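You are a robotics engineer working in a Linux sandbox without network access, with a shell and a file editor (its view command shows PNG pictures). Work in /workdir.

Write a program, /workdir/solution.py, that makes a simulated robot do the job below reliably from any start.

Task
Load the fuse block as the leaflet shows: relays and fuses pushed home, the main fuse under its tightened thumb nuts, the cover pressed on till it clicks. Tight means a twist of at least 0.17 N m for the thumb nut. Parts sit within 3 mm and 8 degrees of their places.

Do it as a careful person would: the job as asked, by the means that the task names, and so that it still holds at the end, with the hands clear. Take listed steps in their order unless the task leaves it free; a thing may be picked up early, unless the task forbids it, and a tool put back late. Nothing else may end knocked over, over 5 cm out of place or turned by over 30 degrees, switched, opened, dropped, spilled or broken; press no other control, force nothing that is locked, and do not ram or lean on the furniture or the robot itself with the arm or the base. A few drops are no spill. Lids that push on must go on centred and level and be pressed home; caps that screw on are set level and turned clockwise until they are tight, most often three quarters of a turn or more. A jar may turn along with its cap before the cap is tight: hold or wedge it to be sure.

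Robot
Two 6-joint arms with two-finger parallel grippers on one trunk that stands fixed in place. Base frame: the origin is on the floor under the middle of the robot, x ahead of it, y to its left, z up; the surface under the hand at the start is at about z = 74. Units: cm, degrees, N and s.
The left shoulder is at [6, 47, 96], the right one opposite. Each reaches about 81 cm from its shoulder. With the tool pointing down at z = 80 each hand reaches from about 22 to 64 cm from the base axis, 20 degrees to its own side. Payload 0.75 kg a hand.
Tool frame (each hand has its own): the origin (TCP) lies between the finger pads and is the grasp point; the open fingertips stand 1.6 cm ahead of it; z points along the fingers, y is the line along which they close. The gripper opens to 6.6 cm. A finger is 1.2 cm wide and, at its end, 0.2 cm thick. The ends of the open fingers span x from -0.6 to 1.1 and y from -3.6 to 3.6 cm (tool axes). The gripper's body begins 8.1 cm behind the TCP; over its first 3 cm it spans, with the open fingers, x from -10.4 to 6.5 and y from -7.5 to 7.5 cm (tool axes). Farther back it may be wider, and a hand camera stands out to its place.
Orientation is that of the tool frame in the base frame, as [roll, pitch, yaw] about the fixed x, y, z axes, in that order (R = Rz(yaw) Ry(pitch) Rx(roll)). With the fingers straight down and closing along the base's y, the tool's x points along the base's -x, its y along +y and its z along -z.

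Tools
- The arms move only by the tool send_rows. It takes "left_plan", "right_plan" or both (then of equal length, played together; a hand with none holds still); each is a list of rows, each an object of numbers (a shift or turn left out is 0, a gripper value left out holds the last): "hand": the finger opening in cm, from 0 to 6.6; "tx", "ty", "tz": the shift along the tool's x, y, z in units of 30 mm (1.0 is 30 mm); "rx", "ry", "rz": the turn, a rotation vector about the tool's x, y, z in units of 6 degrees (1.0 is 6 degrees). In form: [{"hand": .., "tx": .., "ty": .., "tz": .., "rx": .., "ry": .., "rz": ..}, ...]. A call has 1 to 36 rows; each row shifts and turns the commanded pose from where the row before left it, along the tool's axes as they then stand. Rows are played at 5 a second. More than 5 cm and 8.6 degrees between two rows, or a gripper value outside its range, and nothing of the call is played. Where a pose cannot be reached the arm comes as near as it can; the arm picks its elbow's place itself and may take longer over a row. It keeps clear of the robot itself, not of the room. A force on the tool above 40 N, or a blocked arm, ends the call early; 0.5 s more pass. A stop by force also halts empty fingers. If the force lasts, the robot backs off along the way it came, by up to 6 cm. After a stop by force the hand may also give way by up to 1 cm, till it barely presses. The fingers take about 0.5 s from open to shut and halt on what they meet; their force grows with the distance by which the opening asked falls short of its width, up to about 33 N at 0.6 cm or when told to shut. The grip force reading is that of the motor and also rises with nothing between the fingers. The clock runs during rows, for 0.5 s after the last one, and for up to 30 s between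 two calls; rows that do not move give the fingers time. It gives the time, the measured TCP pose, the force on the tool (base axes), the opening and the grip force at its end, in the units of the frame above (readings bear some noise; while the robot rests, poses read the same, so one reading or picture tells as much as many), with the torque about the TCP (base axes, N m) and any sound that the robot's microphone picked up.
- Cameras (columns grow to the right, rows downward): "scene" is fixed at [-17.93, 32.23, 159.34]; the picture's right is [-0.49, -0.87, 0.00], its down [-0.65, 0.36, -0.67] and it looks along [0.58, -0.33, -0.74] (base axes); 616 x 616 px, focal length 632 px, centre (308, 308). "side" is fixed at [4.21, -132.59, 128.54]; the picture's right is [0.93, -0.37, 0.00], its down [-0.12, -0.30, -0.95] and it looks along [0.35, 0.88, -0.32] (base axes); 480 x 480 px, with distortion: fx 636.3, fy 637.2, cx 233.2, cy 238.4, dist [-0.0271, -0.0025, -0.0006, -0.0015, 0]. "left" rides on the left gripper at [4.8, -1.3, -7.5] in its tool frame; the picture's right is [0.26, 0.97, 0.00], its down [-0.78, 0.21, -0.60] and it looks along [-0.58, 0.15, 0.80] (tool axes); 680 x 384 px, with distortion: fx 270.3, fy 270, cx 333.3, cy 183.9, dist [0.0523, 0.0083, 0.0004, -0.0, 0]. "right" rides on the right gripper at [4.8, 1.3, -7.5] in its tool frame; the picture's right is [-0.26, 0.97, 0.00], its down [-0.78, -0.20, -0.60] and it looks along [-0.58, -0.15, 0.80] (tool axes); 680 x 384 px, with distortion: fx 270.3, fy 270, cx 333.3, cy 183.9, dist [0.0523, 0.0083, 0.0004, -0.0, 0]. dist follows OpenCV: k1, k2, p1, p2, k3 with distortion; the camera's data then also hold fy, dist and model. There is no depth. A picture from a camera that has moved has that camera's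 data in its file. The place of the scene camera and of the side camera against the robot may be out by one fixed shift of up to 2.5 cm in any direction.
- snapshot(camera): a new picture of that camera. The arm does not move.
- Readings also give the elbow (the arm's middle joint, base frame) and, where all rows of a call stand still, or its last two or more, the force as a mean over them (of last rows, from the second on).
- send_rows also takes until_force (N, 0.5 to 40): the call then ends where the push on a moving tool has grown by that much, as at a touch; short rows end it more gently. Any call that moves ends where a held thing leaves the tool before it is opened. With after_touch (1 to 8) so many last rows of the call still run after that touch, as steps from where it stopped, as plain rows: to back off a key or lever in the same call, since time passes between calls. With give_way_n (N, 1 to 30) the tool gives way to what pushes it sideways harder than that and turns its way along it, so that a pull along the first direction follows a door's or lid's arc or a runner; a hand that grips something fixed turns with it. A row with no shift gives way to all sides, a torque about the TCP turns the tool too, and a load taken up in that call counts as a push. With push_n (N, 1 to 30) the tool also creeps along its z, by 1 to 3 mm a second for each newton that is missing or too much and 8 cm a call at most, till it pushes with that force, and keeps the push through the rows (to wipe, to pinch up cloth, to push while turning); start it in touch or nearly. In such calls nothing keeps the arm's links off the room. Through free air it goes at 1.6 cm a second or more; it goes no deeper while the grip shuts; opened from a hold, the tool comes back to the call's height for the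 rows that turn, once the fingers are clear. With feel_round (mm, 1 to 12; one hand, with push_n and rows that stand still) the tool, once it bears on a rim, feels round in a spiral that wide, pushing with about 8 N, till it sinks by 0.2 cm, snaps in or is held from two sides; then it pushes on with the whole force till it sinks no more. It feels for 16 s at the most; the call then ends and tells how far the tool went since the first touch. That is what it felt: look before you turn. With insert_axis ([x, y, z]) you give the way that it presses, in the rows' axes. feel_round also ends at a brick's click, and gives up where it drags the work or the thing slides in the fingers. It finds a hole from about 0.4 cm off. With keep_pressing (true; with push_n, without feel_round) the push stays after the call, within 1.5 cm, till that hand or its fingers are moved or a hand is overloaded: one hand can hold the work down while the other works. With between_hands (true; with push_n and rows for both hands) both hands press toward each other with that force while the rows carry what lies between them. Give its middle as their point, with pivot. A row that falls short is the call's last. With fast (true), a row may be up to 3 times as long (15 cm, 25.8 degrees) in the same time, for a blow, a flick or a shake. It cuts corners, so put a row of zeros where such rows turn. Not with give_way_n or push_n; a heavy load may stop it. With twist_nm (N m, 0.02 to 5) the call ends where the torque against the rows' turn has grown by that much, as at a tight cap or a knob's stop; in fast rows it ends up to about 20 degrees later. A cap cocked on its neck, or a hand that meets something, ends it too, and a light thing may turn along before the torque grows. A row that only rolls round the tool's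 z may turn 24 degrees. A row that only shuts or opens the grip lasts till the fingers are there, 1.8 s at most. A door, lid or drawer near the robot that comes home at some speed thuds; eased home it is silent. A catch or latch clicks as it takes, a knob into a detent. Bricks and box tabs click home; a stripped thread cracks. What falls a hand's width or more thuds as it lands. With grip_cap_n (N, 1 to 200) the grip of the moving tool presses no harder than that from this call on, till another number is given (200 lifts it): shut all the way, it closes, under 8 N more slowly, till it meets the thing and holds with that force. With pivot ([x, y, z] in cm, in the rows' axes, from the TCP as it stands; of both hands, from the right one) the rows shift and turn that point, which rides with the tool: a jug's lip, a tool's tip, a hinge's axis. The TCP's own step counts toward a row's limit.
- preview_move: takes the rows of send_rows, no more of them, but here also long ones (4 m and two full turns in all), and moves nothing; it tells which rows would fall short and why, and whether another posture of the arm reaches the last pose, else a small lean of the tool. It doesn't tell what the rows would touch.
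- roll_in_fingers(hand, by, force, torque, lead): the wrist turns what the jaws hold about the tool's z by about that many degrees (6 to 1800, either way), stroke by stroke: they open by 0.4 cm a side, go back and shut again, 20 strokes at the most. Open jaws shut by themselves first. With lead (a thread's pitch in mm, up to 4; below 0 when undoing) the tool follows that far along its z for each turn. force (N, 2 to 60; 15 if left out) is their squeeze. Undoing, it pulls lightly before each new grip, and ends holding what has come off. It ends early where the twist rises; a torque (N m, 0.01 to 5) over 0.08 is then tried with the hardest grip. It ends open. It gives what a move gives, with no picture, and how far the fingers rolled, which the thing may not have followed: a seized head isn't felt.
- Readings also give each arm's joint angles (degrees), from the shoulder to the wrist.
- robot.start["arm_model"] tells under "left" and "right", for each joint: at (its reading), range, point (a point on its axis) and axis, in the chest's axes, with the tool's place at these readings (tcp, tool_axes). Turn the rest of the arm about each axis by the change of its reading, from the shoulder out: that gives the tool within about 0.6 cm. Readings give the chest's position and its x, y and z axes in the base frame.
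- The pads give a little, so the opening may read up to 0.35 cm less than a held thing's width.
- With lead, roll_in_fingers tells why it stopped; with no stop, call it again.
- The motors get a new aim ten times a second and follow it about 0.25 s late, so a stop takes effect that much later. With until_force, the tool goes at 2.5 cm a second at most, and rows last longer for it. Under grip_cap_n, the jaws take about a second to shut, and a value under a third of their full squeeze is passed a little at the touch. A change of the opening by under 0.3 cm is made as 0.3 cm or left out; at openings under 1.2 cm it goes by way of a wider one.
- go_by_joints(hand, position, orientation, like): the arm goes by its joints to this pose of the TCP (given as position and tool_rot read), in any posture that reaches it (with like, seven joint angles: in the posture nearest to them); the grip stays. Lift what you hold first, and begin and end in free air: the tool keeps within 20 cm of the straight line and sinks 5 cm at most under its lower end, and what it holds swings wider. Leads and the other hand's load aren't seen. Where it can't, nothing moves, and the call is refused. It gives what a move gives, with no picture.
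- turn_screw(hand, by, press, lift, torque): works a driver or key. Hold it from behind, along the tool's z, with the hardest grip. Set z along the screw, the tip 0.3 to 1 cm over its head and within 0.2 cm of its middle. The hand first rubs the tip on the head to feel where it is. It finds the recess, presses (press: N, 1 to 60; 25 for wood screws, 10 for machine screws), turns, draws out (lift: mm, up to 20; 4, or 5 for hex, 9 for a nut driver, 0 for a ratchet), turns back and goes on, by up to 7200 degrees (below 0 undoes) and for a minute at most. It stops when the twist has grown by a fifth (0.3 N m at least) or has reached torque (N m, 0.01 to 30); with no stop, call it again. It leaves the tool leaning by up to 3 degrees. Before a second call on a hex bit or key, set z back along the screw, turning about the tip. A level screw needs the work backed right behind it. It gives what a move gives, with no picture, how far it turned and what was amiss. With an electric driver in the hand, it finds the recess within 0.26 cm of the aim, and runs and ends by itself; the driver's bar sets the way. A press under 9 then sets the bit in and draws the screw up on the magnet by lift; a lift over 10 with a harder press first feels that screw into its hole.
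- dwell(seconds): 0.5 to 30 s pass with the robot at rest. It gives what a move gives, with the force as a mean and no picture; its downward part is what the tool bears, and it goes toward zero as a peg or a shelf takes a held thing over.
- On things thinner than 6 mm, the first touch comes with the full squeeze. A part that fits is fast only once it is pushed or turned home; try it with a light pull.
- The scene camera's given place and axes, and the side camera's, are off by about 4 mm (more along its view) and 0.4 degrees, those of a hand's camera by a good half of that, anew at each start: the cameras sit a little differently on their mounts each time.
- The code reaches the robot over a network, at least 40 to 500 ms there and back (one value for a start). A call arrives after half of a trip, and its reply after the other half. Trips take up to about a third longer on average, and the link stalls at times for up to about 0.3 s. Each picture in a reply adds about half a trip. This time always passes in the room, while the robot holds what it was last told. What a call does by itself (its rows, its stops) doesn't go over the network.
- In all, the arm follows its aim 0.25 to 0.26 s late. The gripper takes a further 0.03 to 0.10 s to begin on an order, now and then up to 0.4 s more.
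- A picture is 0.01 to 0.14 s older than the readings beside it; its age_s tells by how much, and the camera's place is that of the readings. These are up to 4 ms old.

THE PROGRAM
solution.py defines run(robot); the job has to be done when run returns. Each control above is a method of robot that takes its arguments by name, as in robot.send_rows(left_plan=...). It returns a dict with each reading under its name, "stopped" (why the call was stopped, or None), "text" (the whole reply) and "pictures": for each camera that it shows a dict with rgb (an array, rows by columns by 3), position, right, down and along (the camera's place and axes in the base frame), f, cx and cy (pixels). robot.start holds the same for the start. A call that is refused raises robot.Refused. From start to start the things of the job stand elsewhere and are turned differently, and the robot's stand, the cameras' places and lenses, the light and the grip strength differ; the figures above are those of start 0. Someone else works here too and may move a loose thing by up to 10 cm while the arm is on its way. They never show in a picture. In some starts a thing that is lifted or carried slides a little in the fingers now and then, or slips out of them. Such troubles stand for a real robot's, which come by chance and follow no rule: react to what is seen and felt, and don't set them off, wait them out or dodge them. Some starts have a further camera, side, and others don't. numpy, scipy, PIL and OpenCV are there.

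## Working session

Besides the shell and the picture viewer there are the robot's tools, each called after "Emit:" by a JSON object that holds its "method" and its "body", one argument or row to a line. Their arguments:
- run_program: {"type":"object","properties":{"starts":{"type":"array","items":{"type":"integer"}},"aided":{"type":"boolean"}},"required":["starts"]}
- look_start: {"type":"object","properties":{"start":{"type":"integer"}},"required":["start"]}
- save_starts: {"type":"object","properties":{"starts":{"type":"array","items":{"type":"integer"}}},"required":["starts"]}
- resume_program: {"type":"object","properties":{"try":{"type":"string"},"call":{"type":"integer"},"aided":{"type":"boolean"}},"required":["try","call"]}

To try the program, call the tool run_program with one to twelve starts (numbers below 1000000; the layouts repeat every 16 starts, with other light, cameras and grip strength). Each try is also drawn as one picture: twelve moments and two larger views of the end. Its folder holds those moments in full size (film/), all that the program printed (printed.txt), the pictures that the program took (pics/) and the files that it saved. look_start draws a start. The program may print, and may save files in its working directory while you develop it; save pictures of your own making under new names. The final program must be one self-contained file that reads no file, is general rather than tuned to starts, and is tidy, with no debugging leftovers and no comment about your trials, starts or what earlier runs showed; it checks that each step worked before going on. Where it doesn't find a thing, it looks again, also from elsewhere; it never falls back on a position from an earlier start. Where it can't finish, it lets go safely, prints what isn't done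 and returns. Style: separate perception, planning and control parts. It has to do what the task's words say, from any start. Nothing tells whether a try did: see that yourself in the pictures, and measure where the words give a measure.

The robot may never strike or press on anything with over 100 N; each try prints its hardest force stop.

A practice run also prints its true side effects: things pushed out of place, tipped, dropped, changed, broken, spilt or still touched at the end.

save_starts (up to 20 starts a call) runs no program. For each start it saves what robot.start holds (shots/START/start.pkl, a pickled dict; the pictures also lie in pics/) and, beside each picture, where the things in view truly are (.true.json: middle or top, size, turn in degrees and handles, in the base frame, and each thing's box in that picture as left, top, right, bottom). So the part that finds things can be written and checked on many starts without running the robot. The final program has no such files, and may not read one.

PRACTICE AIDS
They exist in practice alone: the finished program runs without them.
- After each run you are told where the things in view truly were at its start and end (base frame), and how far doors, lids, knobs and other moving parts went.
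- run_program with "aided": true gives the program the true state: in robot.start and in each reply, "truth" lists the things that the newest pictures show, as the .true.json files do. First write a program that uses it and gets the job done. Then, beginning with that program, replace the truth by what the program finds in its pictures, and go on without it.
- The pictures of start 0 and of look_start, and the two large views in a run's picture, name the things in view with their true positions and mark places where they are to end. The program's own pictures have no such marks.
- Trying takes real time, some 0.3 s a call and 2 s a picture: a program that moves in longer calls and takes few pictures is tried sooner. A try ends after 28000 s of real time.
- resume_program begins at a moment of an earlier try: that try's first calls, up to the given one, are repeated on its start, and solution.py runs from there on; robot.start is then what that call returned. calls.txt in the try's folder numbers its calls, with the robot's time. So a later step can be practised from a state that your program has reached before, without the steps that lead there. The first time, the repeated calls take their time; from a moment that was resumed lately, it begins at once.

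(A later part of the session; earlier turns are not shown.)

```bash
cd /workdir && cat src/d_things.py exp/trace.py build.py dev/ed.py; ls exp dev
```

```text
# ======================================================================================
# Perception: where things stand
# ======================================================================================


class Belief:
    """A Gaussian estimate of the arms' reading errors and of where the things stand."""

    def __init__(self):
        self.mean, self.cov, self.spans = np.zeros(0), np.zeros((0, 0)), {}

    def __getitem__(self, name):
        return self.mean[self.spans[name]]

    def reset(self, name, value, sigma):
        if name not in self.spans:
            self.spans[name] = len(self.mean) + np.arange(len(value))
            self.mean, self.cov = np.pad(self.mean, (0, len(value))), np.pad(self.cov, (0, len(value)))
        span = self.spans[name]
        self.mean[span], self.cov[span], self.cov[:, span] = value, 0.0, 0.0
        self.loosen(name, sigma)

    def loosen(self, name, sigma):
        self.cov[self.spans[name], self.spans[name]] += np.square(sigma)

    def fit(self, names, misses):
        """The named values that best explain the misses, how well they do, and a way to adopt them.

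        The measure is the number of clues that agree, less a penalty for values far from those expected.
        """
        span = np.concatenate([self.spans[name] for name in names])
        root = np.linalg.cholesky(self.cov[np.ix_(span, span)])
        step, spread, left = robust_fit(lambda x: misses(self.mean[span] + root @ x), len(span))

        def adopt():
            gain = self.cov[:, span] @ np.linalg.inv(root).T
            self.mean += gain @ step
            self.cov += gain @ (spread - np.eye(len(span))) @ gain.T

        #D self.last = (int((left < 2.5).sum()), len(left), round(float(step @ step), 1))
        return self.mean[span] + root @ step, (left < 2.5).sum() - 0.25 * max(0.0, step @ step - 9.0), adopt

    def camera(self, shot):
        return nudged(shot.read, self[shot.side]) @ shot.mount


class Thing:
    """Something that stands level at a known height."""

    def __init__(self, belief, name, height):
        self.belief, self.name, self.height, self.known = belief, name, height, False

    @property
    def pose(self):
        return level(*self.belief[self.name], self.height)

    def seen(self, shot):
        """Its expected pose in a picture's camera."""
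        return inv(self.belief.camera(shot)) @ self.pose

    def expect(self, pose):
        self.belief.reset(self.name, [*pose[:2, 3], heading(pose)], [1.5, 1.5, 4.0])

    def faces(self, reach):
        """What there is to see: (pose on the thing, face, how far it may be off)."""
        raise NotImplementedError

    def _fit(self, shot, seen, reaches):
        """Closes in on the faces from a guess; gives the support for the result and a way to adopt it."""
        def seen_with(values):
            return inv(nudged(shot.read, values[:6]) @ shot.mount) @ level(*values[6:], self.height)

        for reach in reaches:
            misses = gather(shot, seen, self.faces(reach), reach)
            if misses is None:
                return -np.inf, None
            values, support, adopt = self.belief.fit((shot.side, self.name), lambda v: misses(seen_with(v)))
            seen = seen_with(values)
        #D trace('follow', name=self.name, good=self.belief.last[0], n=self.belief.last[1], cost=self.belief.last[2], seen=seen)
        return support, adopt

    def follow(self, shot, guesses, reaches, enough):
        """Adopts the best of some guesses at its pose in the camera, if there is enough support for it."""
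        support, adopt = max((self._fit(shot, guess, reaches) for guess in guesses), key=lambda entry: entry[0])
        if support < enough:
            return False
        adopt()
        self.known = True
        return True

    def discover(self, shot, guesses, reaches, enough):
        """The same, regardless of where the thing stood before."""
        def support(pose):
            self.expect(pose)
            return self._fit(shot, self.seen(shot), reaches)[0]

        if not guesses:
            return False
        self.expect(max([self.belief.camera(shot) @ guess for guess in guesses], key=support))
        return self.follow(shot, [self.seen(shot)], reaches, enough)


class Block(Thing):
    REACHES = (0.5, 0.25, 0.12)

    def __init__(self, belief):
        super().__init__(belief, "block", BLOCK_Z)
        self.print, self.coarse = block_print(0.04), block_print(0.1)
        self.filled = []

    def faces(self, reach):
        return [(np.eye(4), self.print, 0.0)] + [(place.top, place.kind.close_up[0 if reach > 0.2 else -1][0], 0.1)
                                                 for place in self.filled]

    def _candidates(self, shot, pose, reach, swing):
        seen = inv(self.belief.camera(shot)) @ pose
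        guesses = [seen @ level(0, 0, yaw, lift) for yaw in range(-swing, swing + 1, 3) for lift in (-0.8, 0.0, 0.8)]
        return [guess for _, guess in self.coarse.search(shot, guesses, reach)[:4]]

    def sight(self, shot):
        """Refines the estimate from a picture in which the block should be about where it was expected."""
        return self.follow(shot, [self.seen(shot)], (0.4, 0.12), 6) or self.regain(shot)

    def regain(self, shot, enough=10):
        """Finds the block again after a long move. The sockets repeat, so each guess is also tried a socket along."""
        rough = self._candidates(shot, self.pose, 3.0, 6)
        aside = [guess @ shift(y=way * PITCH) for guess in rough[:1] for way in (1, -1)]
        return self.follow(shot, [self.seen(shot)] + rough + aside, self.REACHES, enough)

    def find(self, shot, middle, reach):
        return self.discover(shot, self._candidates(shot, shift(*middle, BLOCK_Z), reach, 21), self.REACHES, 25)


class Tray(Thing):
    def __init__(self, belief):
        super().__init__(belief, "tray", TRAY_Z)
        self.filled = list(HOLES)
        self.holes = {shape: hole_print(shape) for shape in (LARGE, SMALL, BLADE)}

    def faces(self, reach):
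        return [(hole.top, hole.kind.passes[0][0], 0.04) if hole in self.filled else
                (shift(hole.x, hole.y), self.holes[hole.kind.shape], 0.03) for hole in HOLES]

    def track(self, shot):
        return self.follow(shot, [self.seen(shot)], (0.4, 0.12), 2)

    def find(self, shot, middle, reach):
        camera = self.belief.camera(shot)
        guesses = [inv(camera) @ level(*middle, yaw, TRAY_Z + 0.8) for yaw in range(-80, 81, 4)]
        rough = tray_sketch(self.filled).search(shot, guesses, reach)[:3]
        return self.discover(shot, [guess @ shift(z=-0.8) for _, guess in rough], (1.3, 0.5, 0.15), 3 if reach < 5 else 5)


class Loose(Thing):
    """A piece that stands on the table."""

    def __init__(self, belief, kind):
        super().__init__(belief, kind.name, TABLE_Z + kind.height)
        self.kind, self.sketch = kind, piece_sketch(kind)
        self.reaches, self.enough = [reach for _, reach in kind.passes], 0.5 * len(kind.passes[-1][0])

    def faces(self, reach):
        return [(np.eye(4), next(face for face, within in self.kind.passes if within <= reach), 0.0)]

    def track(self, shot):
        return self.follow(shot, [self.seen(shot)], self.reaches, self.enough)

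    def find(self, shot, middle, reach):
        """The sketch has no lettering, so a plug-in part is also tried a quarter turn on, and so forth."""
        camera, half = self.belief.camera(shot), min(self.kind.period, 180) / 2
        guesses = [inv(camera) @ level(*middle, yaw, self.height) for yaw in np.arange(-half, half + 1, 10)]
        rough = [guess for score, guess in self.sketch.search(shot, guesses, reach)[:4] if score > 0.68]
        turned = [guess @ turn("z", spin) for guess in rough for spin in ((0, 90, 180, 270) if self.kind.shape else (0,))]
        return self.discover(shot, turned, self.reaches, self.enough)
import pickle as _pickle, traceback as _tb, sys as _sys
LOG=[]
def trace(tag, **k):
    if 'pic' in k:
        p=dict(k['pic']); p['png']=cv2.imencode('.png',np.ascontiguousarray(p.pop('rgb')))[1]; k['pic']=p
    f=_sys._getframe(1); where=[]
    while f and f.f_code.co_name!='run': where.append(f.f_code.co_name); f=f.f_back
    LOG.append(dict(tag=tag, where=where[::-1], **k))
def save(): _pickle.dump(LOG, open('log.pkl','wb'))
def say(*a):
    s=' '.join(np.array2string(np.asarray(x),precision=2,suppress_small=True,floatmode='fixed',sign=' ',max_line_width=200) if isinstance(x,(np.ndarray,float,np.floating)) else str(x) for x in a)
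    LOG.append(dict(tag='say',text=s))

def sounds(arm):
    return ' '.join(l[:150] for l in arm.reply['text'].split('\n') if 'sound' in l or 'click' in l or 'heard' in l)

import types as _types
class Tap:
    def __init__(s, robot, n=0): s._r=robot; s.n=n; s.start=robot.start; s.Refused=robot.Refused; s.clock=0.0
    def __getattr__(s, k):
        f=getattr(s._r,k)
        def call(**kw):
            s.n+=1; r=f(**kw); s.clock=r.get('clock',s.clock); return r
        return call
def _shared(robot):
    m=_types.ModuleType(__name__); m.__dict__.update(globals()); _sys.modules[__name__]=m
    d={'robot':robot}
    for k,v in list(globals().items()):
        for i,x in (enumerate(v) if isinstance(v,(list,tuple)) else v.items() if isinstance(v,dict) else [('',v)]):
            if isinstance(x,(Kind,Place,Shape)) and not k.startswith('_'): d[f'{k}{i}']=x
    return d
def checkpoint(obj, robot, name):
    ids={id(v):k for k,v in _shared(robot).items()}
    with open(f'cp_{name}.pkl','wb') as f:
        p=_pickle.Pickler(f); p.persistent_id=lambda o: ids.get(id(o)); p.dump((robot.n,robot.clock,obj))
    say('CHECKPOINT',name,robot.n,robot.clock)
def revive(robot, path):
    d=_shared(robot)
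    u=_pickle.Unpickler(open('/workdir/runs/'+path,'rb')); u.persistent_load=d.get
    robot.n,clock,obj=u.load(); say('REVIVED',robot.n,clock,robot.start['clock']); return obj
def extra(arm): return ' | '.join(l for l in arm.reply['text'].split('\n') if not l.startswith(('left_','chest','right_elbow','right_joint','right_pos','right_tool','clock')))
import sys,glob,re
args=sys.argv[1:]; final=args==['final']
parts=[open(f).read().strip('\n') for f in sorted(glob.glob('/workdir/src/*.py'))]
if not final: parts+=[open(f).read().strip('\n') for f in ['/workdir/exp/trace.py']+args]
text='\n\n\n'.join(parts)+'\n'
drop,keep=('D','F') if final else ('F','D')
text=re.sub(r'^( *)#%s '%keep,r'\1',re.sub(r'^ *#%s .*\n'%drop,'',text,flags=re.M),flags=re.M)
open('/workdir/solution.py','w').write(text)
def sub(p,*pairs):
    p='/workdir/src/'+p; s=open(p).read()
    for a,b in zip(pairs[::2],pairs[1::2]):
        assert s.count(a)==1,(p,a,s.count(a))
        s=s.replace(a,b)
    open(p,'w').write(s)
def cut(p,a,b,new):
    p='/workdir/src/'+p; s=open(p).read(); assert s.count(a)==1,(a,s.count(a))
    i=s.index(a); j=s.index(b,i) if b else len(s); open(p,'w').write(s[:i]+new+s[j:])
dev:
an.py
an1.py
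an2.py
ba.py
base.py
blk.py
crop.py
dims.py
dims2.py
ed.py
fing.py
fing2.py
font.py
fric.py
kf.py
kin.py
lay.py
loo.py
mosaic.py
mv.py
nuts.py
ov.py
reach.py
rows.py
says.py
sd.py
shape.py
t1.py
t2.py
t3.py
tail.py
tex.py
tops.py
v1.py
v2.py
views.py
viz.py

exp:
a1.py
c1.py
f1.py
f2.py
full.py
g1.py
h1.py
h2.py
h3.py
mix.py
n0.py
n1.py
n2.py
n3.py
n4.py
peek.py
r1.py
s1.py
trace.py
w1.py
z1.py
```

```bash
cd /workdir && cat src/b_shot.py src/a_geometry.py
```

```text
# ======================================================================================
# Perception: pictures, and the faces that are looked for in them
# ======================================================================================

# Mixes of red, green and blue that bring out one colour.
RED, PURPLE, PALE, BRIGHT = np.array([(1, -1, 0), (0, -1, 1), (1, -2, 1), (0.5, 0, 0.5)], np.float32)


class Shot:
    """A picture from a hand's camera, which sits at `mount` on a tool whose pose reads `read`."""

    def __init__(self, picture, side, read, mount):
        self.rgb = np.array(picture["rgb"], np.float32)
        self.grey = cv2.cvtColor(self.rgb, cv2.COLOR_RGB2GRAY)
        self.focal = np.array([picture["f"], picture.get("fy", picture["f"])], float)
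        self.centre = np.array([picture["cx"], picture["cy"]], float)
        self.dist = np.array(picture.get("dist", np.zeros(5)), float)
        self.side, self.read, self.mount = side, read, mount
        self.clear = np.pad(np.ones(np.subtract(self.grey.shape, 4), np.float32), 2)

    def hide(self, points):
        """Leaves out what lies behind a convex body, given by points in the camera's frame."""
        cv2.fillConvexPoly(self.clear, cv2.convexHull(np.round(self.pixels(points)).astype(np.int32)), 0.0)

    def pixels(self, points):
        """Where points given in the camera's frame appear."""
        depth = np.maximum(points[..., 2], 1e-3)
        x, y = np.clip(points[..., 0] / depth, -3, 3), np.clip(points[..., 1] / depth, -3, 3)
        k1, k2, p1, p2, k3 = self.dist
        r2 = x * x + y * y
        gain = 1 + r2 * (k1 + r2 * (k2 + r2 * k3))
        u = x * gain + 2 * p1 * x * y + p2 * (r2 + 2 * x * x)
        v = y * gain + p1 * (r2 + 2 * y * y) + 2 * p2 * x * y
        return np.stack([u, v], -1) * self.focal + self.centre

    def shows(self, pixels):
        return sample(self.clear, pixels) > 0.5

    def frames(self, points):
        """Whether points given in the camera's frame all lie within the picture's edges."""
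        pixels = self.pixels(points)
        return pixels.min() > 1 and (pixels < self.grey.shape[::-1]).all()

    def grain(self, points):
        """The length that a pixel covers at points given in the camera's frame."""
        return np.linalg.norm(points, axis=-1) / self.focal[0]

    def from_above(self, image, seen, middle, res):
        """The face whose pose in the camera is `seen`, as if seen from above, and where it is in view."""
        x, y = np.meshgrid(*[(m - np.arange(2 * m + 1)) * res for m in middle], indexing="ij")
        where = self.pixels(carry(seen, np.stack([x, y, np.zeros_like(x)], -1)))
        return sample(image, where), self.shows(where)

    def normals(self, line):
        """The pixels of a line's points (see `along`) and the directions to its left in the picture."""
        here, ahead = self.pixels(line)
        across = (ahead - here)[..., ::-1] * (1, -1)
        return here, across / (np.linalg.norm(across, axis=-1, keepdims=True) + 1e-9)


def sample(image, pixels):
    where = np.array(pixels, np.float32, ndmin=3)
    values = cv2.remap(image, where[..., 0], where[..., 1], cv2.INTER_LINEAR, borderMode=cv2.BORDER_REPLICATE)
    return values.reshape(np.shape(pixels)[:-1] + image.shape[2:])


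def blurred(image, sigma):
    return cv2.GaussianBlur(image, (0, 0), sigma)


def tints(rgb):
    """Two hues and a little of the brightness; light and colour cast merely shift them."""
    red, green, blue = np.moveaxis(np.log(rgb + 25.0), -1, 0)
    return np.dstack([red - green, blue - green, 0.1 * (red + green + blue)]).astype(np.float32)


def strokes(grey, res):
    """Fine print at an even contrast."""
    fine = blurred(grey, 0.08 / res) - blurred(grey, 0.3 / res)
    return fine / np.sqrt(blurred(fine * fine, 0.6 / res) + (0.3 * fine.std()) ** 2 + 1e-9)


def greenness(rgb):
    return np.clip(rgb @ PALE / -2, 0, 40)


def peak(scores):
    """The highest score and its place, between cells."""
    _, best, _, (col, row) = cv2.minMaxLoc(scores)
    if not (0 < row < scores.shape[0] - 1 and 0 < col < scores.shape[1] - 1):
        return -1.0, np.array([row, col], float)
    near = scores[row - 1:row + 2, col - 1:col + 2].astype(float)
    slope = np.array([near[2, 1] - near[0, 1], near[1, 2] - near[1, 0]]) / 2
    cross = (near[2, 2] - near[2, 0] - near[0, 2] + near[0, 0]) / 4
    bend = np.array([[near[2, 1] + near[0, 1] - 2 * best, cross], [cross, near[1, 2] + near[1, 0] - 2 * best]])
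    return best, np.array([row, col]) + np.clip(-np.linalg.pinv(bend) @ slope, -1, 1)


# Centre lines of the printed letters, in hundredths of the type size.
STROKES = {
    "0": "28,64 16,61 11,48 11,20 17,8 28,4 38,8 44,20 44,48 39,61 28,64",
    "1": "11,54 30,62 30,5 / 11,5 46,5",
    "2": "11,55 18,62 29,65 41,61 44,48 39,38 18,20 9,7 46,6",
    "3": "11,55 18,62 28,65 40,61 45,52 36,37 25,35 38,33 46,20 41,7 29,4 16,7 10,14",
    "4": "40,5 40,62 33,62 6,20 49,19",
    "5": "43,63 13,63 12,36 31,40 42,36 47,21 41,9 30,4 17,7 11,13",
    "6": "43,59 33,65 20,62 12,50 10,30 16,10 29,4 42,8 46,22 42,36 29,38 15,33",
    "7": "9,63 45,62 31,37 23,20 20,6",
    "A": "11,5 32,63 40,63 61,5 / 20,23 52,23",
    "D": "14,6 14,63 36,63 53,56 61,35 54,14 38,6 14,6",
    "I": "14,6 14,63",
    "K": "14,5 14,63 / 58,64 14,22 / 33,37 61,4",
    "M": "13,6 13,63 20,63 41,6 63,63 70,63 70,6",
    "N": "13,6 13,63 18,63 54,6 59,6 59,63",
    "P": "14,6 14,63 40,63 52,58 56,47 52,35 40,30 14,30",
    "U": "13,63 13,25 19,10 36,5 53,10 59,25 59,63",
    "V": "10,63 31,6 36,6 57,63",
}
ADVANCE = {" ": 27.8, "I": 27.8, "M": 83.3, "P": 66.7, "V": 66.7, **dict.fromkeys("ADKNU", 72.2)}


class Drawing:
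    """A level face as seen from above, x up and y to the left; `marks` are its telling patches."""

    FINE = 4

    def __init__(self, half, res, ground):
        self.res = res
        self.middle = np.round(np.array(half) / res).astype(int)
        self.canvas = np.full((*((2 * self.middle + 1) * self.FINE), np.size(ground)), ground, np.float32)
        self.marks = []
        self._blurred = {}

    def __len__(self):
        return len(self.marks)

    def _corners(self, points):
        cells = (self.middle - np.array(points)[:, :2] / self.res + 0.5) * self.FINE - 0.5
        return np.round(cells[:, ::-1] * 16).astype(np.int32)

    def blot(self, points, shade):
        cv2.fillConvexPoly(self.canvas, cv2.convexHull(self._corners(points)), shade, cv2.LINE_8, 4)

    def box(self, x, y, half_x, half_y, shade):
        trim = 0.5 * self.res / self.FINE
        self.blot(cuboid(half_x - trim, half_y - trim, 0) + (x, y, 0), shade)

    def text(self, words, x, y, size, shade=1.0):
        """Writes words centred on (x, y); gives each letter's middle and half size."""
        widths = [ADVANCE.get(c, 55.6) - 5.5 * (words[i:i + 2] == " A") for i, c in enumerate(words)]
        unit, letters = size / 100, []
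        left = y + sum(widths) * unit / 2
        thick = max(1, round(13.0 * unit / self.res * self.FINE))
        for letter, width in zip(words, widths):
            if letter != " ":
                for stroke in STROKES[letter].split("/"):
                    line = np.array([p.split(",") for p in stroke.split()], float)
                    points = np.c_[x + (line[:, 1] - 34.4) * unit, left - line[:, 0] * unit]
                    cv2.polylines(self.canvas, [self._corners(points)], False, shade, thick, cv2.LINE_8, 4)
                letters.append((x, left - width * unit / 2, 0.41 * size, max(width, 50) * unit / 2 + 0.04))
            left -= width * unit
        return letters

    def picture(self, blur=0.0):
        key = round(max(blur / self.res, 0.5) * 2) / 2
        if key not in self._blurred:
            small = cv2.resize(self.canvas, None, fx=1 / self.FINE, fy=1 / self.FINE, interpolation=cv2.INTER_AREA)
            self._blurred[key] = blurred(small, key)
        return self._blurred[key]

    def search(self, shot, guesses, reach):
        """Where the whole drawing fits best within `reach` of each guess: (score, pose in the camera), best first."""
        res, pad, found = self.res, int(reach / self.res) + 1, []
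        coloured = self.canvas.shape[2] == 3
        image, prepare = (shot.rgb, tints) if coloured else (shot.grey, lambda grey: strokes(grey, res))
        image = blurred(image, max(0.5, 0.4 * res / shot.grain(guesses[0][:3, 3])))
        pattern = prepare(self.picture())
        for guess in guesses:
            view, valid = shot.from_above(image, guess, self.middle + pad, res)
            if valid.any():
                view = prepare(view)
                view[~valid] = np.median(view[valid], axis=0)
                view[::2] += 0.06  # a ripple, so that faint likenesses score low
                score, place = peak(cv2.matchTemplate(view, pattern, cv2.TM_CCOEFF_NORMED))
                found.append((score, guess @ shift(*(pad - place) * res)))
        return sorted(found, key=lambda entry: -entry[0])

    def clues(self, shot, seen, reach):
        """Finds the marks within `reach` of where `seen` puts them: (point, pixel, weight matrix) each."""
        res, pad, found = self.res, int(np.ceil(reach / self.res)) + 1, []
        for x, y, half_x, half_y in self.marks:
            cell, size = np.round(np.array([(x, y), (half_x, half_y)]) / res).astype(int)
            point = np.r_[cell * res, 0.0]
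            centre, (r0, c0), (r1, c1) = carry(seen, point), self.middle - cell - size, self.middle - cell + size + 1
            if centre[2] < 1.0 or not shot.shows(shot.pixels(centre)):
                continue
            window, _ = shot.from_above(shot.grey, seen @ shift(*point), size + pad, res)
            pattern = self.picture(0.9 * shot.grain(centre))[r0:r1, c0:c1]
            score, place = peak(cv2.matchTemplate(window, pattern, cv2.TM_CCOEFF_NORMED))
            at = seen @ shift(*point) @ shift(*(pad - place) * res)
            if score > (0.6 if reach > 0.2 else 0.68) and shot.frames(carry(at, cuboid(half_x, half_y, 0.0))):
                found.append((point, shot.pixels(at[:3, 3]), np.eye(2)))
        return found


class Outline:
    """The outline of a convex body that shows more of a mix of colours than what is round it."""

    COUNT, MARGIN, LEAST = 24, 1.5, 3.0

    def __init__(self, mix, corners):
        self.mix, self.corners = mix, corners

    def __len__(self):
        return 24

    @staticmethod
    def response(profiles):
        return profiles[:, :-4] - profiles[:, 4:]

    def clues(self, shot, seen, reach):
        """Finds the outline within `reach` of where `seen` puts it: (point, pixel, weight matrix) each."""
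        far, found = self.MARGIN + reach / shot.grain(seen[:3, 3]), []
        steps = np.arange(-far, far, 0.25)
        hull = cv2.convexHull(shot.pixels(carry(seen, self.corners)).astype(np.float32), returnPoints=False)
        line = along(self.corners[hull.ravel()], self.COUNT)
        here, out = shot.normals(carry(seen, line))
        profiles = sample(blurred(shot.rgb @ self.mix, 0.8), here[:, None] + steps[:, None] * out[:, None])
        for point, pixel, way, response in zip(line[0], here, out, self.response(profiles)):
            best = response.argmax()
            pixel = pixel + steps[best + 2] * way
            if 0 < best < len(response) - 1 and response[best] > self.LEAST and shot.shows(pixel):
                found.append((point, pixel, 0.4 * np.outer(way, way)))
        return found


class Hoop(Outline):
    """A thin strip round a convex outline, of which only a part is in view."""

    COUNT, MARGIN, LEAST = 120, 5.0, 15.0

    @staticmethod
    def response(profiles):
        wide = np.pad(profiles, ((0, 0), (20, 20)), "edge")
        middle, before, after = cv2.GaussianBlur(wide, (0, 1), 5.0)[:, 22:-22], wide[:, 2:-42], wide[:, 42:-2]
        return np.where(middle > np.maximum(before, after), 2 * middle - before - after, 0.0)


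class Group:
    """Several faces that are looked for together."""

    def __init__(self, *faces):
        self.faces = faces

    def __len__(self):
        return sum(map(len, self.faces))

    def clues(self, shot, seen, reach):
        return [clue for face in self.faces for clue in face.clues(shot, seen, reach)]


class Reversible:
    """A face that lies across a piece, either way round."""

    def __init__(self, face):
        self.face = face

    def __len__(self):
        return len(self.face)

    def clues(self, shot, seen, reach):
        return max(([(carry(pose, point), *rest) for point, *rest in self.face.clues(shot, seen @ pose, reach)]
                    for pose in (turn("z", 90), turn("z", -90))), key=len)


def gather(shot, seen, faces, reach):
    """Looks for (pose, face, play) entries of a thing at `seen`; gives the scaled misses as a function of its pose."""
    found = [(carry(pose, point), pixel, weight, play) for pose, face, play in faces
             for point, pixel, weight in face.clues(shot, seen @ pose, reach)]
    if not found:
        return None
    points, pixels, weights, play = map(np.array, zip(*found))
    weights /= np.hypot(0.3, (play + 0.1 * reach) / shot.grain(carry(seen, points)))[:, None, None]
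    return lambda pose: np.einsum("nij,nj->ni", weights, shot.pixels(carry(pose, points)) - pixels)


def find_piece(shot, kind, start, slack):
    """The pose in the camera of a piece near `start`, free to shift and turn by about `slack`; None if not there."""
    seen = start
    for face, reach in kind.close_up:
        misses = gather(shot, seen, [(np.eye(4), face, 0.0)], reach)
        if misses is None:
            return None
        step, _, left = robust_fit(lambda x: misses(start @ from_step(x * slack)), 6)
        seen = start @ from_step(step * slack)
    #D trace('piece', name=kind.name, good=int((left < 2.5).sum()), of=len(face), step=step * slack)
    return seen if (left < 2.5).sum() >= 0.4 * len(face) else None


# The corners of the finger on the tool's +y side, from its pad: at the tip and farther back.
FINGER = np.array([(0.795, 0.38, 1.6), (0.795, 0.0, 1.6), (-0.135, 0.0, 1.6),
                   (1.345, 1.43, -1.0), (1.345, 0.26, -1.0), (-1.065, 0.26, -1.0),
                   (2.2, 4.0, -5.0), (2.2, 0.66, -5.0), (-2.5, 0.66, -5.0)])


def fingers(gap):
    return [(FINGER + (0, gap / 2, 0)) * (1, side, 1) for side in (1, -1)]


def find_mount(shot, gap):
    """How well the fingertips stand out against the table, and where that puts the camera on its hand."""
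    one, other = fingers(gap)
    lines = [pair for a, b in ((3, 0), (1, 2), (2, 5)) for pair in ((one[a], one[b]), (other[b], other[a]))]
    parts = np.linspace(0.1, 0.9, 12)[:, None] + [[[0.0]], [[0.01]]]
    outline, offset = np.hstack([a + (b - a) * parts for a, b in lines]), np.zeros(3)
    for step, width in ((0.12, 3.0), (0.04, 1.0), (0.012, 1.0)):
        trials, image = offset + lattice(6, 6, 6) * step, blurred(greenness(shot.rgb), width)
        here, left = shot.normals(carry(inv(shot.mount), outline[:, None] - trials[:, None]))
        rises = sample(image, here - width * left) - sample(image, here + width * left)
        best = rises.mean(1).argmax()
        offset = trials[best]
    #D say('rises', rises[best].reshape(len(lines), -1).mean(1), offset)
    return rises[best].reshape(len(lines), -1).mean(1).min(), shift(*offset) @ shot.mount
"""Loads the fuse block: relays, fuses, the main fuse under its thumb nuts, then the cover."""

from dataclasses import dataclass
from functools import partial

import cv2
import numpy as np
from scipy.spatial.transform import Rotation

# ======================================================================================
# Geometry: poses are 4 x 4 matrices, lengths are in cm, angles in degrees
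# ======================================================================================


def frame(rot=None, pos=None):
    pose = np.eye(4)
    if rot is not None:
        pose[:3, :3] = rot
    if pos is not None:
        pose[:3, 3] = pos
    return pose


def shift(x=0.0, y=0.0, z=0.0):
    return frame(pos=(x, y, z))


def turn(axis, degrees):
    return frame(Rotation.from_euler(axis, degrees, degrees=True).as_matrix())


def level(x, y, yaw, z):
    return shift(x, y, z) @ turn("z", yaw)


def down(yaw=0.0, lean=0.0):
    """The tool pointing down, turned by `yaw` and leaning about the line along which it closes."""
    return turn("z", yaw) @ turn("y", lean) @ frame(np.diag([-1.0, 1.0, -1.0]))


def inv(pose):
    rot = pose[:3, :3].T
    return frame(rot, -rot @ pose[:3, 3])


def carry(pose, points):
    return np.asarray(points, float) @ pose[:3, :3].T + pose[:3, 3]


def from_step(step):
    """The pose made of a shift and a rotation vector."""
    return frame(Rotation.from_rotvec(step[3:], degrees=True).as_matrix(), step[:3])


def to_step(pose):
    return np.r_[pose[:3, 3], Rotation.from_matrix(pose[:3, :3]).as_rotvec(degrees=True)]


def nudged(pose, step):
    """The pose shifted, and turned about its own origin, along the room's axes."""
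    return frame(from_step(step)[:3, :3] @ pose[:3, :3], pose[:3, 3] + step[:3])


def between(start, end):
    """The step that nudges `start` to `end`."""
    return to_step(frame(end[:3, :3] @ start[:3, :3].T, end[:3, 3] - start[:3, 3]))


def heading(pose):
    return np.degrees(np.arctan2(pose[1, 0] - pose[0, 1], pose[0, 0] + pose[1, 1]))


def wrap(angle, period=360.0):
    return (angle + period / 2) % period - period / 2


def norm(vector):
    return float(np.linalg.norm(vector))


def ring(radius, *heights):
    angles = np.linspace(0, 2 * np.pi, 24, endpoint=False)
    return np.array([(radius * np.cos(a), radius * np.sin(a), z) for z in heights for a in angles])


def cuboid(half_x, half_y, *heights):
    return np.array([(a * half_x, b * half_y, z) for z in heights for a, b in ((1, 1), (1, -1), (-1, -1), (-1, 1))])


def along(corners, count):
    """Evenly spaced points round a closed line, and the same points moved on a little."""
    closed = np.vstack([corners, corners[0]])
    run = np.r_[0.0, np.linalg.norm(np.diff(closed, axis=0), axis=1).cumsum()]
    at = (np.arange(count) + [[0.5], [0.51]]) / count * run[-1]
    return np.stack([np.interp(at, run, column) for column in closed.T], -1)


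def lattice(*counts):
    """Whole-numbered points from -count to count along each axis."""
    return np.stack(np.meshgrid(*[np.arange(-c, c + 1) for c in counts]), -1).reshape(-1, len(counts))


def robust_fit(misses, count):
    """Fits `count` unknowns, each expected within 0 +- 1, so that pairs of scaled misses vanish.

    Gives the solution, its covariance and the size of each pair that is left.
    """
    x, weights = np.zeros(count), 1.0
    for tolerance in (30.0, 15.0, 8.0, 4.0, 2.5, 2.5, 2.5):
        now = misses(x)
        slope = np.stack([(misses(x + d) - now) / 1e-4 for d in np.eye(count) * 1e-4], -1)
        now, slope = (now.T * weights).T.ravel(), (slope.T * weights).T.reshape(-1, count)
        spread = np.linalg.inv(slope.T @ slope + np.eye(count))
        x = x - spread @ (slope.T @ now + x)
        left = np.linalg.norm(misses(x), axis=1)
        weights = 1 / (1 + (left / tolerance) ** 2)
    return x, spread, left
```

```bash
cd /workdir && cat dev/nuts.py dev/says.py; for s in 53 55; do echo == $s; python3 dev/says.py 034_start$s | awk '/CHECKPOINT 5 /{f=1} f' | head -90; done
```

```text
exec(open('/workdir/dev/an.py').read())
for r in last(int(sys.argv[1])):
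    L=[re.sub(' +',' ',l['text']) for l in load(r) if l['tag']=='say']; cur=[]; out=[]; z=None; n=0
    for t in L:
        if 'inspect' in t and 'stud' in t and '[' in t: z=float(re.findall(r'-?\d+\.\d+',t)[2])
        if 'stroke 2.35' in t: n+=1
        if 'stroke 1.75' in t:
            a=re.findall(r'\[([^\]]*)\]',t); tw=np.array(a[1].split(),float); lag=np.array(a[2].split(),float)
            cur.append(f"{len(tw)}:{tw.max() if len(tw) else 0:.2f}"+(f"/{lag[-1]-lag.min():.1f}" if len(tw) else ''))
        if 'CHECKPOINT' in t and cur: out.append(f'z{z:+.2f} n{n} '+' '.join(cur[-4:])); cur=[]; n=0
    print(r[-2:],' | '.join(out), [t for t in L if 'heard' in t and 'snap' not in t][:3])
exec(open('/workdir/dev/an.py').read())
L=load(sys.argv[1]); pat=sys.argv[2] if len(sys.argv)>2 else ''
for l in L:
    if l['tag']=='say' and re.search(pat,l['text']): print(re.sub(r' +',' ',l['text']))
== 53
CHECKPOINT 5 684 1039.40
found thumb nut [ 41.82 -29.58 0.16] from [ 44.00 -27.00]
take thumb nut gap 2.35 off [-0.01 0.07 0.05 -0.07 0.55 0.36] lean 0.00
 bring [-0.09 -0.05 2.34 0.09 0.00 0.27] F -0.60 
 line_up [-0.00 -0.10 1.79 -0.19 -0.07 0.17] F -2.20 
 line_up [ 0.00 -0.05 1.19 0.01 -0.01 0.03] F 4.20 
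 rub [ 0.00 0.00] [ 0.04 0.07 0.71 0.41 -0.11 -0.09] 8.30
 enter [ 0.05 0.04 0.70 0.15 -0.07 -0.07] F 0.60 
 pull 0.30 -21.80
RETRY the thumb nut has slipped out of the fingers
found thumb nut [ 51.86 -22.50 -0.25] from [ 44.00 -27.00]
take thumb nut gap 2.35 off [-0.01 0.05 0.11 -0.26 0.37 -0.25] lean 0.00
 bring [-0.14 0.00 2.74 -0.32 0.34 0.18] F 0.90 
 line_up [-0.19 -0.14 2.73 -0.69 0.39 -0.05] F 13.20 
 SLID [-0.03 0.03 0.26 0.00 0.09 -0.00]
 line_up [-0.26 -0.33 2.59 -1.00 0.48 -0.10] F 23.20 
 BLOCKED
survey right [48.44 -4.19 0.68] [ 0.40 -0.15 -0.26 -0.62 -1.86 1.06]
 bring [ 0.01 0.24 2.69 -0.04 -0.14 0.14] F 3.20 
 line_up [-0.02 0.12 2.68 -0.22 0.37 -0.06] F 13.70 
 SLID [-0.00 0.07 0.39 0.04 0.04 -0.00]
 line_up [-0.14 -0.25 2.63 -1.28 0.51 0.04] F 23.70 
 BLOCKED
survey right [48.44 -4.20 0.65] [ 0.37 -0.17 -0.26 -0.31 -1.96 1.17]
 bring [-0.05 0.04 2.96 -0.01 0.26 0.18] F 0.00 
 line_up [-0.22 -0.31 2.72 -0.32 0.23 -0.13] F 9.00 
 STOP stopped in row 8 (right hand): the force on the tool passed its limit at 42 N (t
 line_up [-0.32 -0.32 2.72 -1.05 0.33 -0.07] F -1.70 stop 
 BLOCKED
survey right [48.44 -4.20 0.63] [ 0.43 -0.13 -0.24 -0.57 -1.86 0.88]
 bring [ 0.03 -0.10 2.75 0.11 -0.32 0.31] F 0.30 
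 line_up [-0.05 -0.26 2.73 -0.87 0.22 -0.00] F 2.70 
 line_up [-0.13 -0.44 2.69 -1.03 0.42 -0.31] F 36.60 
 BLOCKED
survey right [48.43 -4.20 0.54] [ 0.37 -0.13 -0.25 -0.61 -2.20 1.23]
 bring [-0.09 -0.02 2.69 -0.11 -0.26 0.09] F 0.50 
 line_up [-0.11 -0.04 2.68 -0.86 0.25 0.18] F 12.50 
 line_up [-0.12 -0.10 2.68 -1.42 0.39 -0.09] F 28.80 
 BLOCKED
survey right [48.43 -4.20 0.52] [ 0.40 -0.15 -0.25 -0.47 -2.09 1.24]
 bring [-0.10 -0.06 2.70 0.13 -0.11 0.08] F 0.40 
 line_up [-0.18 -0.19 2.68 -0.31 0.06 0.13] F 12.80 
 line_up [-0.30 -0.61 2.67 -1.25 0.52 -0.11] F 28.60 
 BLOCKED
survey right [48.43 -4.20 0.46] [ 0.41 -0.16 -0.24 -0.43 -2.00 1.22]
 bring [ 0.03 0.12 2.75 0.16 0.04 0.05] F 0.90 
 line_up [-0.07 -0.17 2.70 -0.38 0.17 -0.15] F 11.20 
 STOP stopped in row 6 (right hand): the force on the tool passed its limit at 40 N (t
 line_up [-0.13 -0.21 2.73 -0.68 0.30 0.07] F -1.70 stop 
 BLOCKED
survey right [48.43 -4.20 0.44] [ 0.40 -0.12 -0.26 -0.54 -2.05 1.04]
 bring [ 0.05 0.15 3.01 0.15 0.11 -0.14] F 2.00 
 line_up [-0.14 -0.41 2.71 -1.15 0.35 0.13] F 18.10 
 STOP stopped in row 6 (right hand): the force on the tool passed its limit at 43 N (t
 line_up [-0.19 -0.44 2.71 -1.42 0.44 0.16] F -1.80 stop 
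 BLOCKED
survey right [48.43 -4.20 0.43] [ 0.40 -0.13 -0.25 -0.52 -2.07 1.12]
 bring [-0.18 -0.03 2.72 -0.21 -0.15 -0.03] F 0.30 
RETRY the thumb nut doesn't go into its place
 bring [ 0.05 0.01 2.83 -0.08 0.22 0.06] F 0.90 
 line_up [-0.00 -0.18 2.70 -0.49 0.30 0.05] F 12.60 
 line_up [-0.05 -0.46 2.71 -1.17 0.23 0.09] F 30.00 
 BLOCKED
survey right [48.43 -4.20 0.43] [ 0.41 -0.19 -0.25 -0.42 -1.90 1.12]
 bring [ 0.03 0.12 2.77 -0.24 0.06 0.08] F 4.90 
 line_up [-0.04 -0.01 2.74 -0.81 0.49 0.17] F 15.50 
 line_up [-0.15 -0.35 2.73 -1.57 0.32 0.02] F 28.00 
 BLOCKED
survey right [48.43 -4.20 0.42] [ 0.38 -0.12 -0.25 -0.46 -1.88 0.91]
 bring [ 0.02 0.05 2.79 -0.01 0.08 -0.05] F 0.10 
 line_up [-0.19 -0.46 2.72 -1.09 0.38 0.21] F 17.80 
 STOP stopped in row 5 (right hand): the force on the tool passed its limit at 40 N (t
 line_up [-0.21 -0.47 2.75 -0.89 0.30 0.06] F 1.90 stop 
 BLOCKED
survey right [48.43 -4.20 0.44] [ 0.38 -0.14 -0.25 -0.54 -1.90 0.77]
 bring [ 0.05 -0.08 2.73 0.08 -0.13 0.18] F 2.00 
 line_up [-0.04 -0.27 2.68 -0.73 0.22 0.21] F 14.90 
 STOP stopped in row 8 (right hand): the force on the tool passed its limit at 40 N (t
 line_up [-0.13 -0.34 2.69 -1.27 0.35 -0.07] F 18.20 
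 BLOCKED
survey right [48.43 -4.20 0.40] [ 0.40 -0.13 -0.22 -0.57 -2.12 0.99]
 bring [ 0.05 -0.10 2.72 -0.25 -0.15 0.41] F 1.90 
 line_up [-0.06 -0.15 2.70 -1.06 0.28 -0.00] F 21.00 
 line_up [-0.05 -0.15 2.70 -1.28 0.51 0.21] F 34.20 
 BLOCKED
survey right [48.43 -4.20 0.39] [ 0.43 -0.20 -0.27 -0.38 -1.91 1.06]
 bring [ 0.04 0.01 2.71 -0.18 0.04 0.05] F 3.40 
 line_up [-0.13 -0.43 2.73 -0.75 0.18 -0.04] F 10.30 
 line_up [-0.19 -0.63 2.72 -1.35 0.57 0.13] F 30.10 
 BLOCKED
== 55
CHECKPOINT 5 657 856.00
found thumb nut [ 39.83 -26.88 0.08] from [ 44.00 -27.00]
take thumb nut gap 2.35 off [-0.00 0.08 -0.09 0.17 0.24 1.25] lean 0.00
 bring [ 0.09 0.16 2.44 0.14 -0.06 -0.28] F -1.70 
 line_up [-0.10 -0.16 1.87 -0.39 0.51 -0.01] F 2.80 
 line_up [ 0.05 0.01 1.29 -0.13 -0.17 0.07] F 4.60 
 rub [ 0.00 0.00] [ 0.06 0.07 0.99 0.15 -0.28 -0.25] 8.50
 rub [-0.28 0.00] [ 0.07 0.05 0.99 0.26 -0.37 -0.05] 9.10
 rub [ 0.23 0.16] [ 0.09 0.11 0.97 0.17 -0.27 0.05] 0.80
 rub [-0.09 -0.27] [ 0.07 0.05 1.00 0.75 -0.48 -0.19] 7.50
 rub [-0.09 0.27] [ 0.07 0.07 0.97 0.17 -0.17 0.05] 2.60
 rub [ 0.23 -0.16] [ 0.06 0.05 1.00 0.57 -0.27 0.13] 6.30
 pull 1.22 -4.10
 line_up [-0.13 -0.13 1.84 -0.46 0.19 -0.05] F -2.50 
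 line_up [ 0.10 0.07 0.84 -0.30 0.04 -0.04] F -4.40 
 rub [ 0.00 0.12] [ 0.09 0.06 1.06 0.01 0.15 0.04] 9.60
 rub [-0.10 0.38] [ 0.08 0.10 1.06 -0.28 0.26 0.26] -0.60
 rub [ 0.23 -0.04] [ 0.09 0.03 1.09 0.10 -0.06 -0.07] 2.90
 rub [-0.28 0.11] [ 0.07 0.04 1.08 0.12 -0.04 0.23] 8.10
 rub [ 0.22 0.29] [ 0.09 0.06 1.05 -0.49 -0.05 0.17] -0.50
 rub [-0.08 -0.15] [ 0.07 0.03 1.08 0.02 -0.24 0.24] 5.40
 pull 1.01 -7.70
 line_up [ 0.05 0.06 1.49 0.46 -0.20 0.07] F 2.00 
 line_up [-0.03 -0.18 1.42 -0.04 0.10 -0.41] F -1.30 
 rub [ 0.00 -0.12] [ 0.06 -0.13 1.15 -0.10 0.23 0.30] 9.20
 rub [ 0.21 0.06] [ 0.10 -0.06 1.11 -0.41 0.31 0.02] 0.90
 rub [-0.07 -0.39] [ 0.09 -0.12 1.12 0.20 -0.08 0.18] 6.80
 rub [-0.10 0.14] [ 0.10 -0.08 1.10 -0.08 -0.07 0.49] 0.50
 rub [ 0.24 -0.27] [ 0.09 -0.11 1.12 0.10 -0.08 0.18] 5.80
 rub [-0.28 -0.14] [ 0.08 -0.13 1.12 0.12 -0.16 0.58] 7.30
 pull 1.07 -6.80
 line_up [-0.20 0.19 1.72 0.32 0.30 0.33] F -2.80 
 line_up [-0.12 0.03 1.52 0.07 0.24 0.03] F 3.60 
 rub [ 0.00 0.00] [ 0.09 0.08 0.86 0.27 0.04 0.02] 9.20
 enter [ 0.09 0.04 0.79 -0.05 0.09 -0.27] F 5.30 
RETRY the thumb nut has slipped out of the fingers
found thumb nut [ 55.20 -24.97 -0.23] from [ 44.00 -27.00]
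take thumb nut gap 2.35 off [-0.00 0.14 -0.13 0.16 0.34 0.28] lean 0.00
 bring [-0.14 0.12 2.76 -0.15 0.62 0.13] F 1.10 
 line_up [-0.22 -0.19 2.73 -0.90 0.69 -0.26] F 10.50 
 line_up [-0.27 -0.39 2.63 -0.87 0.50 0.14] F 23.20 
 BLOCKED
survey right [47.68 -3.71 -0.77] [-0.52 0.73 -0.24 -0.21 -3.92 -0.91]
 bring [ 0.00 0.15 2.68 -0.09 0.03 -0.21] F 1.90 
 line_up [-0.07 -0.10 2.73 -0.21 0.24 -0.12] F 13.10 
 SLID [-0.03 -0.08 0.59 -0.06 0.03 -0.00]
 line_up [-0.15 -0.35 2.54 -1.00 0.52 0.33] F 26.80 
 BLOCKED
survey right [47.68 -3.71 -0.78] [-0.52 0.69 -0.22 -0.24 -3.93 -0.99]
 bring [ 0.01 0.13 2.86 -0.20 0.10 0.26] F 1.30 
 line_up [-0.11 -0.27 2.69 -0.82 0.31 0.13] F 10.50 
 line_up [-0.21 -0.62 2.71 -1.53 0.33 0.17] F 23.40 
 BLOCKED
survey right [47.68 -3.71 -0.83] [-0.47 0.70 -0.20 -0.13 -3.87 -1.02]
 bring [ 0.01 0.02 2.75 -0.10 0.10 -0.21] F -1.20 
 line_up [-0.04 -0.12 2.72 -0.73 0.31 -0.18] F 13.60 
 line_up [-0.14 -0.37 2.72 -1.22 0.44 0.16] F 25.30 
 BLOCKED
survey right [47.68 -3.71 -0.83] [-0.53 0.70 -0.20 -0.26 -3.95 -1.07]
 bring [-0.05 0.15 2.73 0.10 0.06 0.23] F 0.20 
 line_up [-0.09 0.02 2.72 -0.81 0.12 -0.13] F 11.60 
 STOP stopped in row 7 (right hand): the force on the tool passed its limit at 40 N (t
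 line_up [-0.13 -0.32 2.73 -1.75 0.55 0.03] F 16.30 
 BLOCKED
survey right [47.68 -3.71 -0.83] [-0.50 0.69 -0.21 -0.20 -3.93 -1.12]
 bring [-0.05 0.02 2.74 -0.13 0.38 0.21] F 0.60 
 line_up [-0.10 -0.34 2.74 -0.35 0.19 0.23] F 8.20 
 STOP stopped in row 7 (right hand): the force on the tool passed its limit at 40 N (t
 line_up [-0.28 -0.83 2.72 -1.91 0.30 0.21] F 2.30 stop 
 BLOCKED
survey right [47.68 -3.71 -0.78] [-0.48 0.70 -0.21 -0.23 -3.75 -0.98]
 bring [ 0.04 0.08 2.92 0.13 0.26 0.08] F 1.20 
 line_up [ 0.04 -0.15 2.72 -0.40 0.56 -0.10] F 12.90 
 STOP stopped in row 8 (right hand): the force on the tool passed its limit at 42 N (t
 line_up [-0.02 -0.41 2.70 -1.19 0.25 0.17] F 2.50 stop 
 BLOCKED
survey right [47.68 -3.71 -0.75] [-0.49 0.70 -0.23 -0.15 -3.87 -0.95]
 bring [ 0.04 0.01 2.75 -0.03 0.49 -0.13] F 1.70 
 line_up [-0.07 -0.32 2.70 -0.97 0.40 0.25] F 20.60 
 STOP stopped in row 8 (right hand): the force on the tool passed its limit at 40 N (t
 line_up [-0.08 -0.37 2.69 -1.24 0.29 0.28] F 1.00 stop 
 BLOCKED
survey right [47.68 -3.71 -0.74] [-0.54 0.68 -0.22 -0.22 -3.96 -1.04]
 bring [ 0.00 0.26 2.79 -0.07 0.01 -0.03] F 3.30 
RETRY the thumb nut doesn't go into its place
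 bring [-0.10 -0.00 2.77 0.04 0.15 -0.04] F 0.90 
 line_up [-0.15 -0.16 2.75 -0.35 0.34 -0.08] F 12.80 
 line_up [-0.21 -0.43 2.68 -1.54 0.54 0.12] F 36.30 
 BLOCKED
survey right [47.68 -3.71 -0.75] [-0.50 0.68 -0.23 -0.23 -3.81 -1.02]
```

```bash
cd /workdir && python3 dev/nuts.py 034 | cut -c1-220; python3 dev/nuts.py 032 | cut -c1-220
```

```text
49 z+0.05 n17 2:0.34/0.8 2:0.35/0.7 3:0.39/1.5 | z+0.03 n17 5:0.37/1.5 5:0.33/1.3 []
52 z+0.01 n17 7:0.35/0.9 1:0.36/0.0 | z+0.01 n18 8:0.38/1.4 1:0.39/0.0 []
53  []
54 z-0.02 n16 10:0.26/1.6 1:0.32/0.0 2:0.36/0.1 3:0.41/2.3 | z-0.02 n17 2:0.45/0.5 3:0.51/1.5 []
55  []
56 z+0.00 n16 10:0.07/0.2 10:0.03/0.1 8:0.41/1.9 2:0.39/0.9 []
58 z+0.03 n17 1:0.34/0.0 2:0.45/0.8 1:0.39/0.0 | z+0.01 n17 1:0.43/0.0 1:0.36/0.0 []
59 z-0.06 n17 5:0.47/1.5 5:0.36/0.8 | z+0.02 n17 3:0.37/0.9 1:0.39/0.0 []
60 z-0.07 n17 6:0.35/1.2 1:0.38/0.0 | z-0.07 n17 5:0.37/1.3 5:0.35/0.9 []
61 z+0.03 n17 6:0.33/1.0 2:0.34/0.1 1:0.42/0.0 | z+0.03 n17 9:0.41/1.7 2:0.50/0.8 []
62 z-0.03 n17 2:0.38/0.4 3:0.40/1.2 | z-0.01 n17 9:0.44/1.7 2:0.38/0.7 []
63 z-0.06 n17 1:0.33/0.0 7:0.39/1.2 1:0.41/0.0 | z-0.00 n17 6:0.38/1.6 6:0.39/1.4 []
32 z-0.02 n17 6:0.36/1.2 1:0.31/0.0 1:0.37/0.0 | z-0.01 n17 3:0.37/0.6 3:0.38/1.3 []
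33  []
34 z-0.03 n17 4:0.33/0.2 1:0.32/0.0 | z-0.01 n17 2:0.33/0.7 4:0.35/1.5 4:0.36/1.5 []
35 z+0.00 n18 3:0.39/1.1 1:0.33/0.0 | z-0.01 n17 1:0.35/0.0 2:0.47/0.9 []
37 z-0.01 n17 5:0.32/1.1 1:0.31/0.0 1:0.34/0.0 | z-0.00 n17 7:0.38/1.3 1:0.39/0.0 []
38 z-0.04 n17 2:0.37/0.5 2:0.34/0.6 | z+0.02 n17 7:0.42/1.8 1:0.36/0.0 []
39 z-0.03 n18 2:0.39/1.6 2:0.39/1.1 | z-0.01 n17 5:0.47/2.1 5:0.33/1.4 []
40 z-0.05 n17 8:0.39/1.2 1:0.37/0.0 | z-0.03 n17 2:0.32/0.7 2:0.32/0.9 []
41 z-0.02 n17 2:0.31/0.2 2:0.31/1.0 3:0.43/1.6 3:0.35/1.0 | z-0.04 n17 2:0.32/0.0 1:0.32/0.0 []
42 z+0.01 n17 8:0.36/1.2 1:0.40/0.0 | z+0.03 n17 3:0.38/1.0 1:0.35/0.0 []
43  []
46 z-0.03 n18 3:0.35/0.5 1:0.37/0.0 | z-0.06 n17 7:0.33/1.4 1:0.37/0.0 []
```

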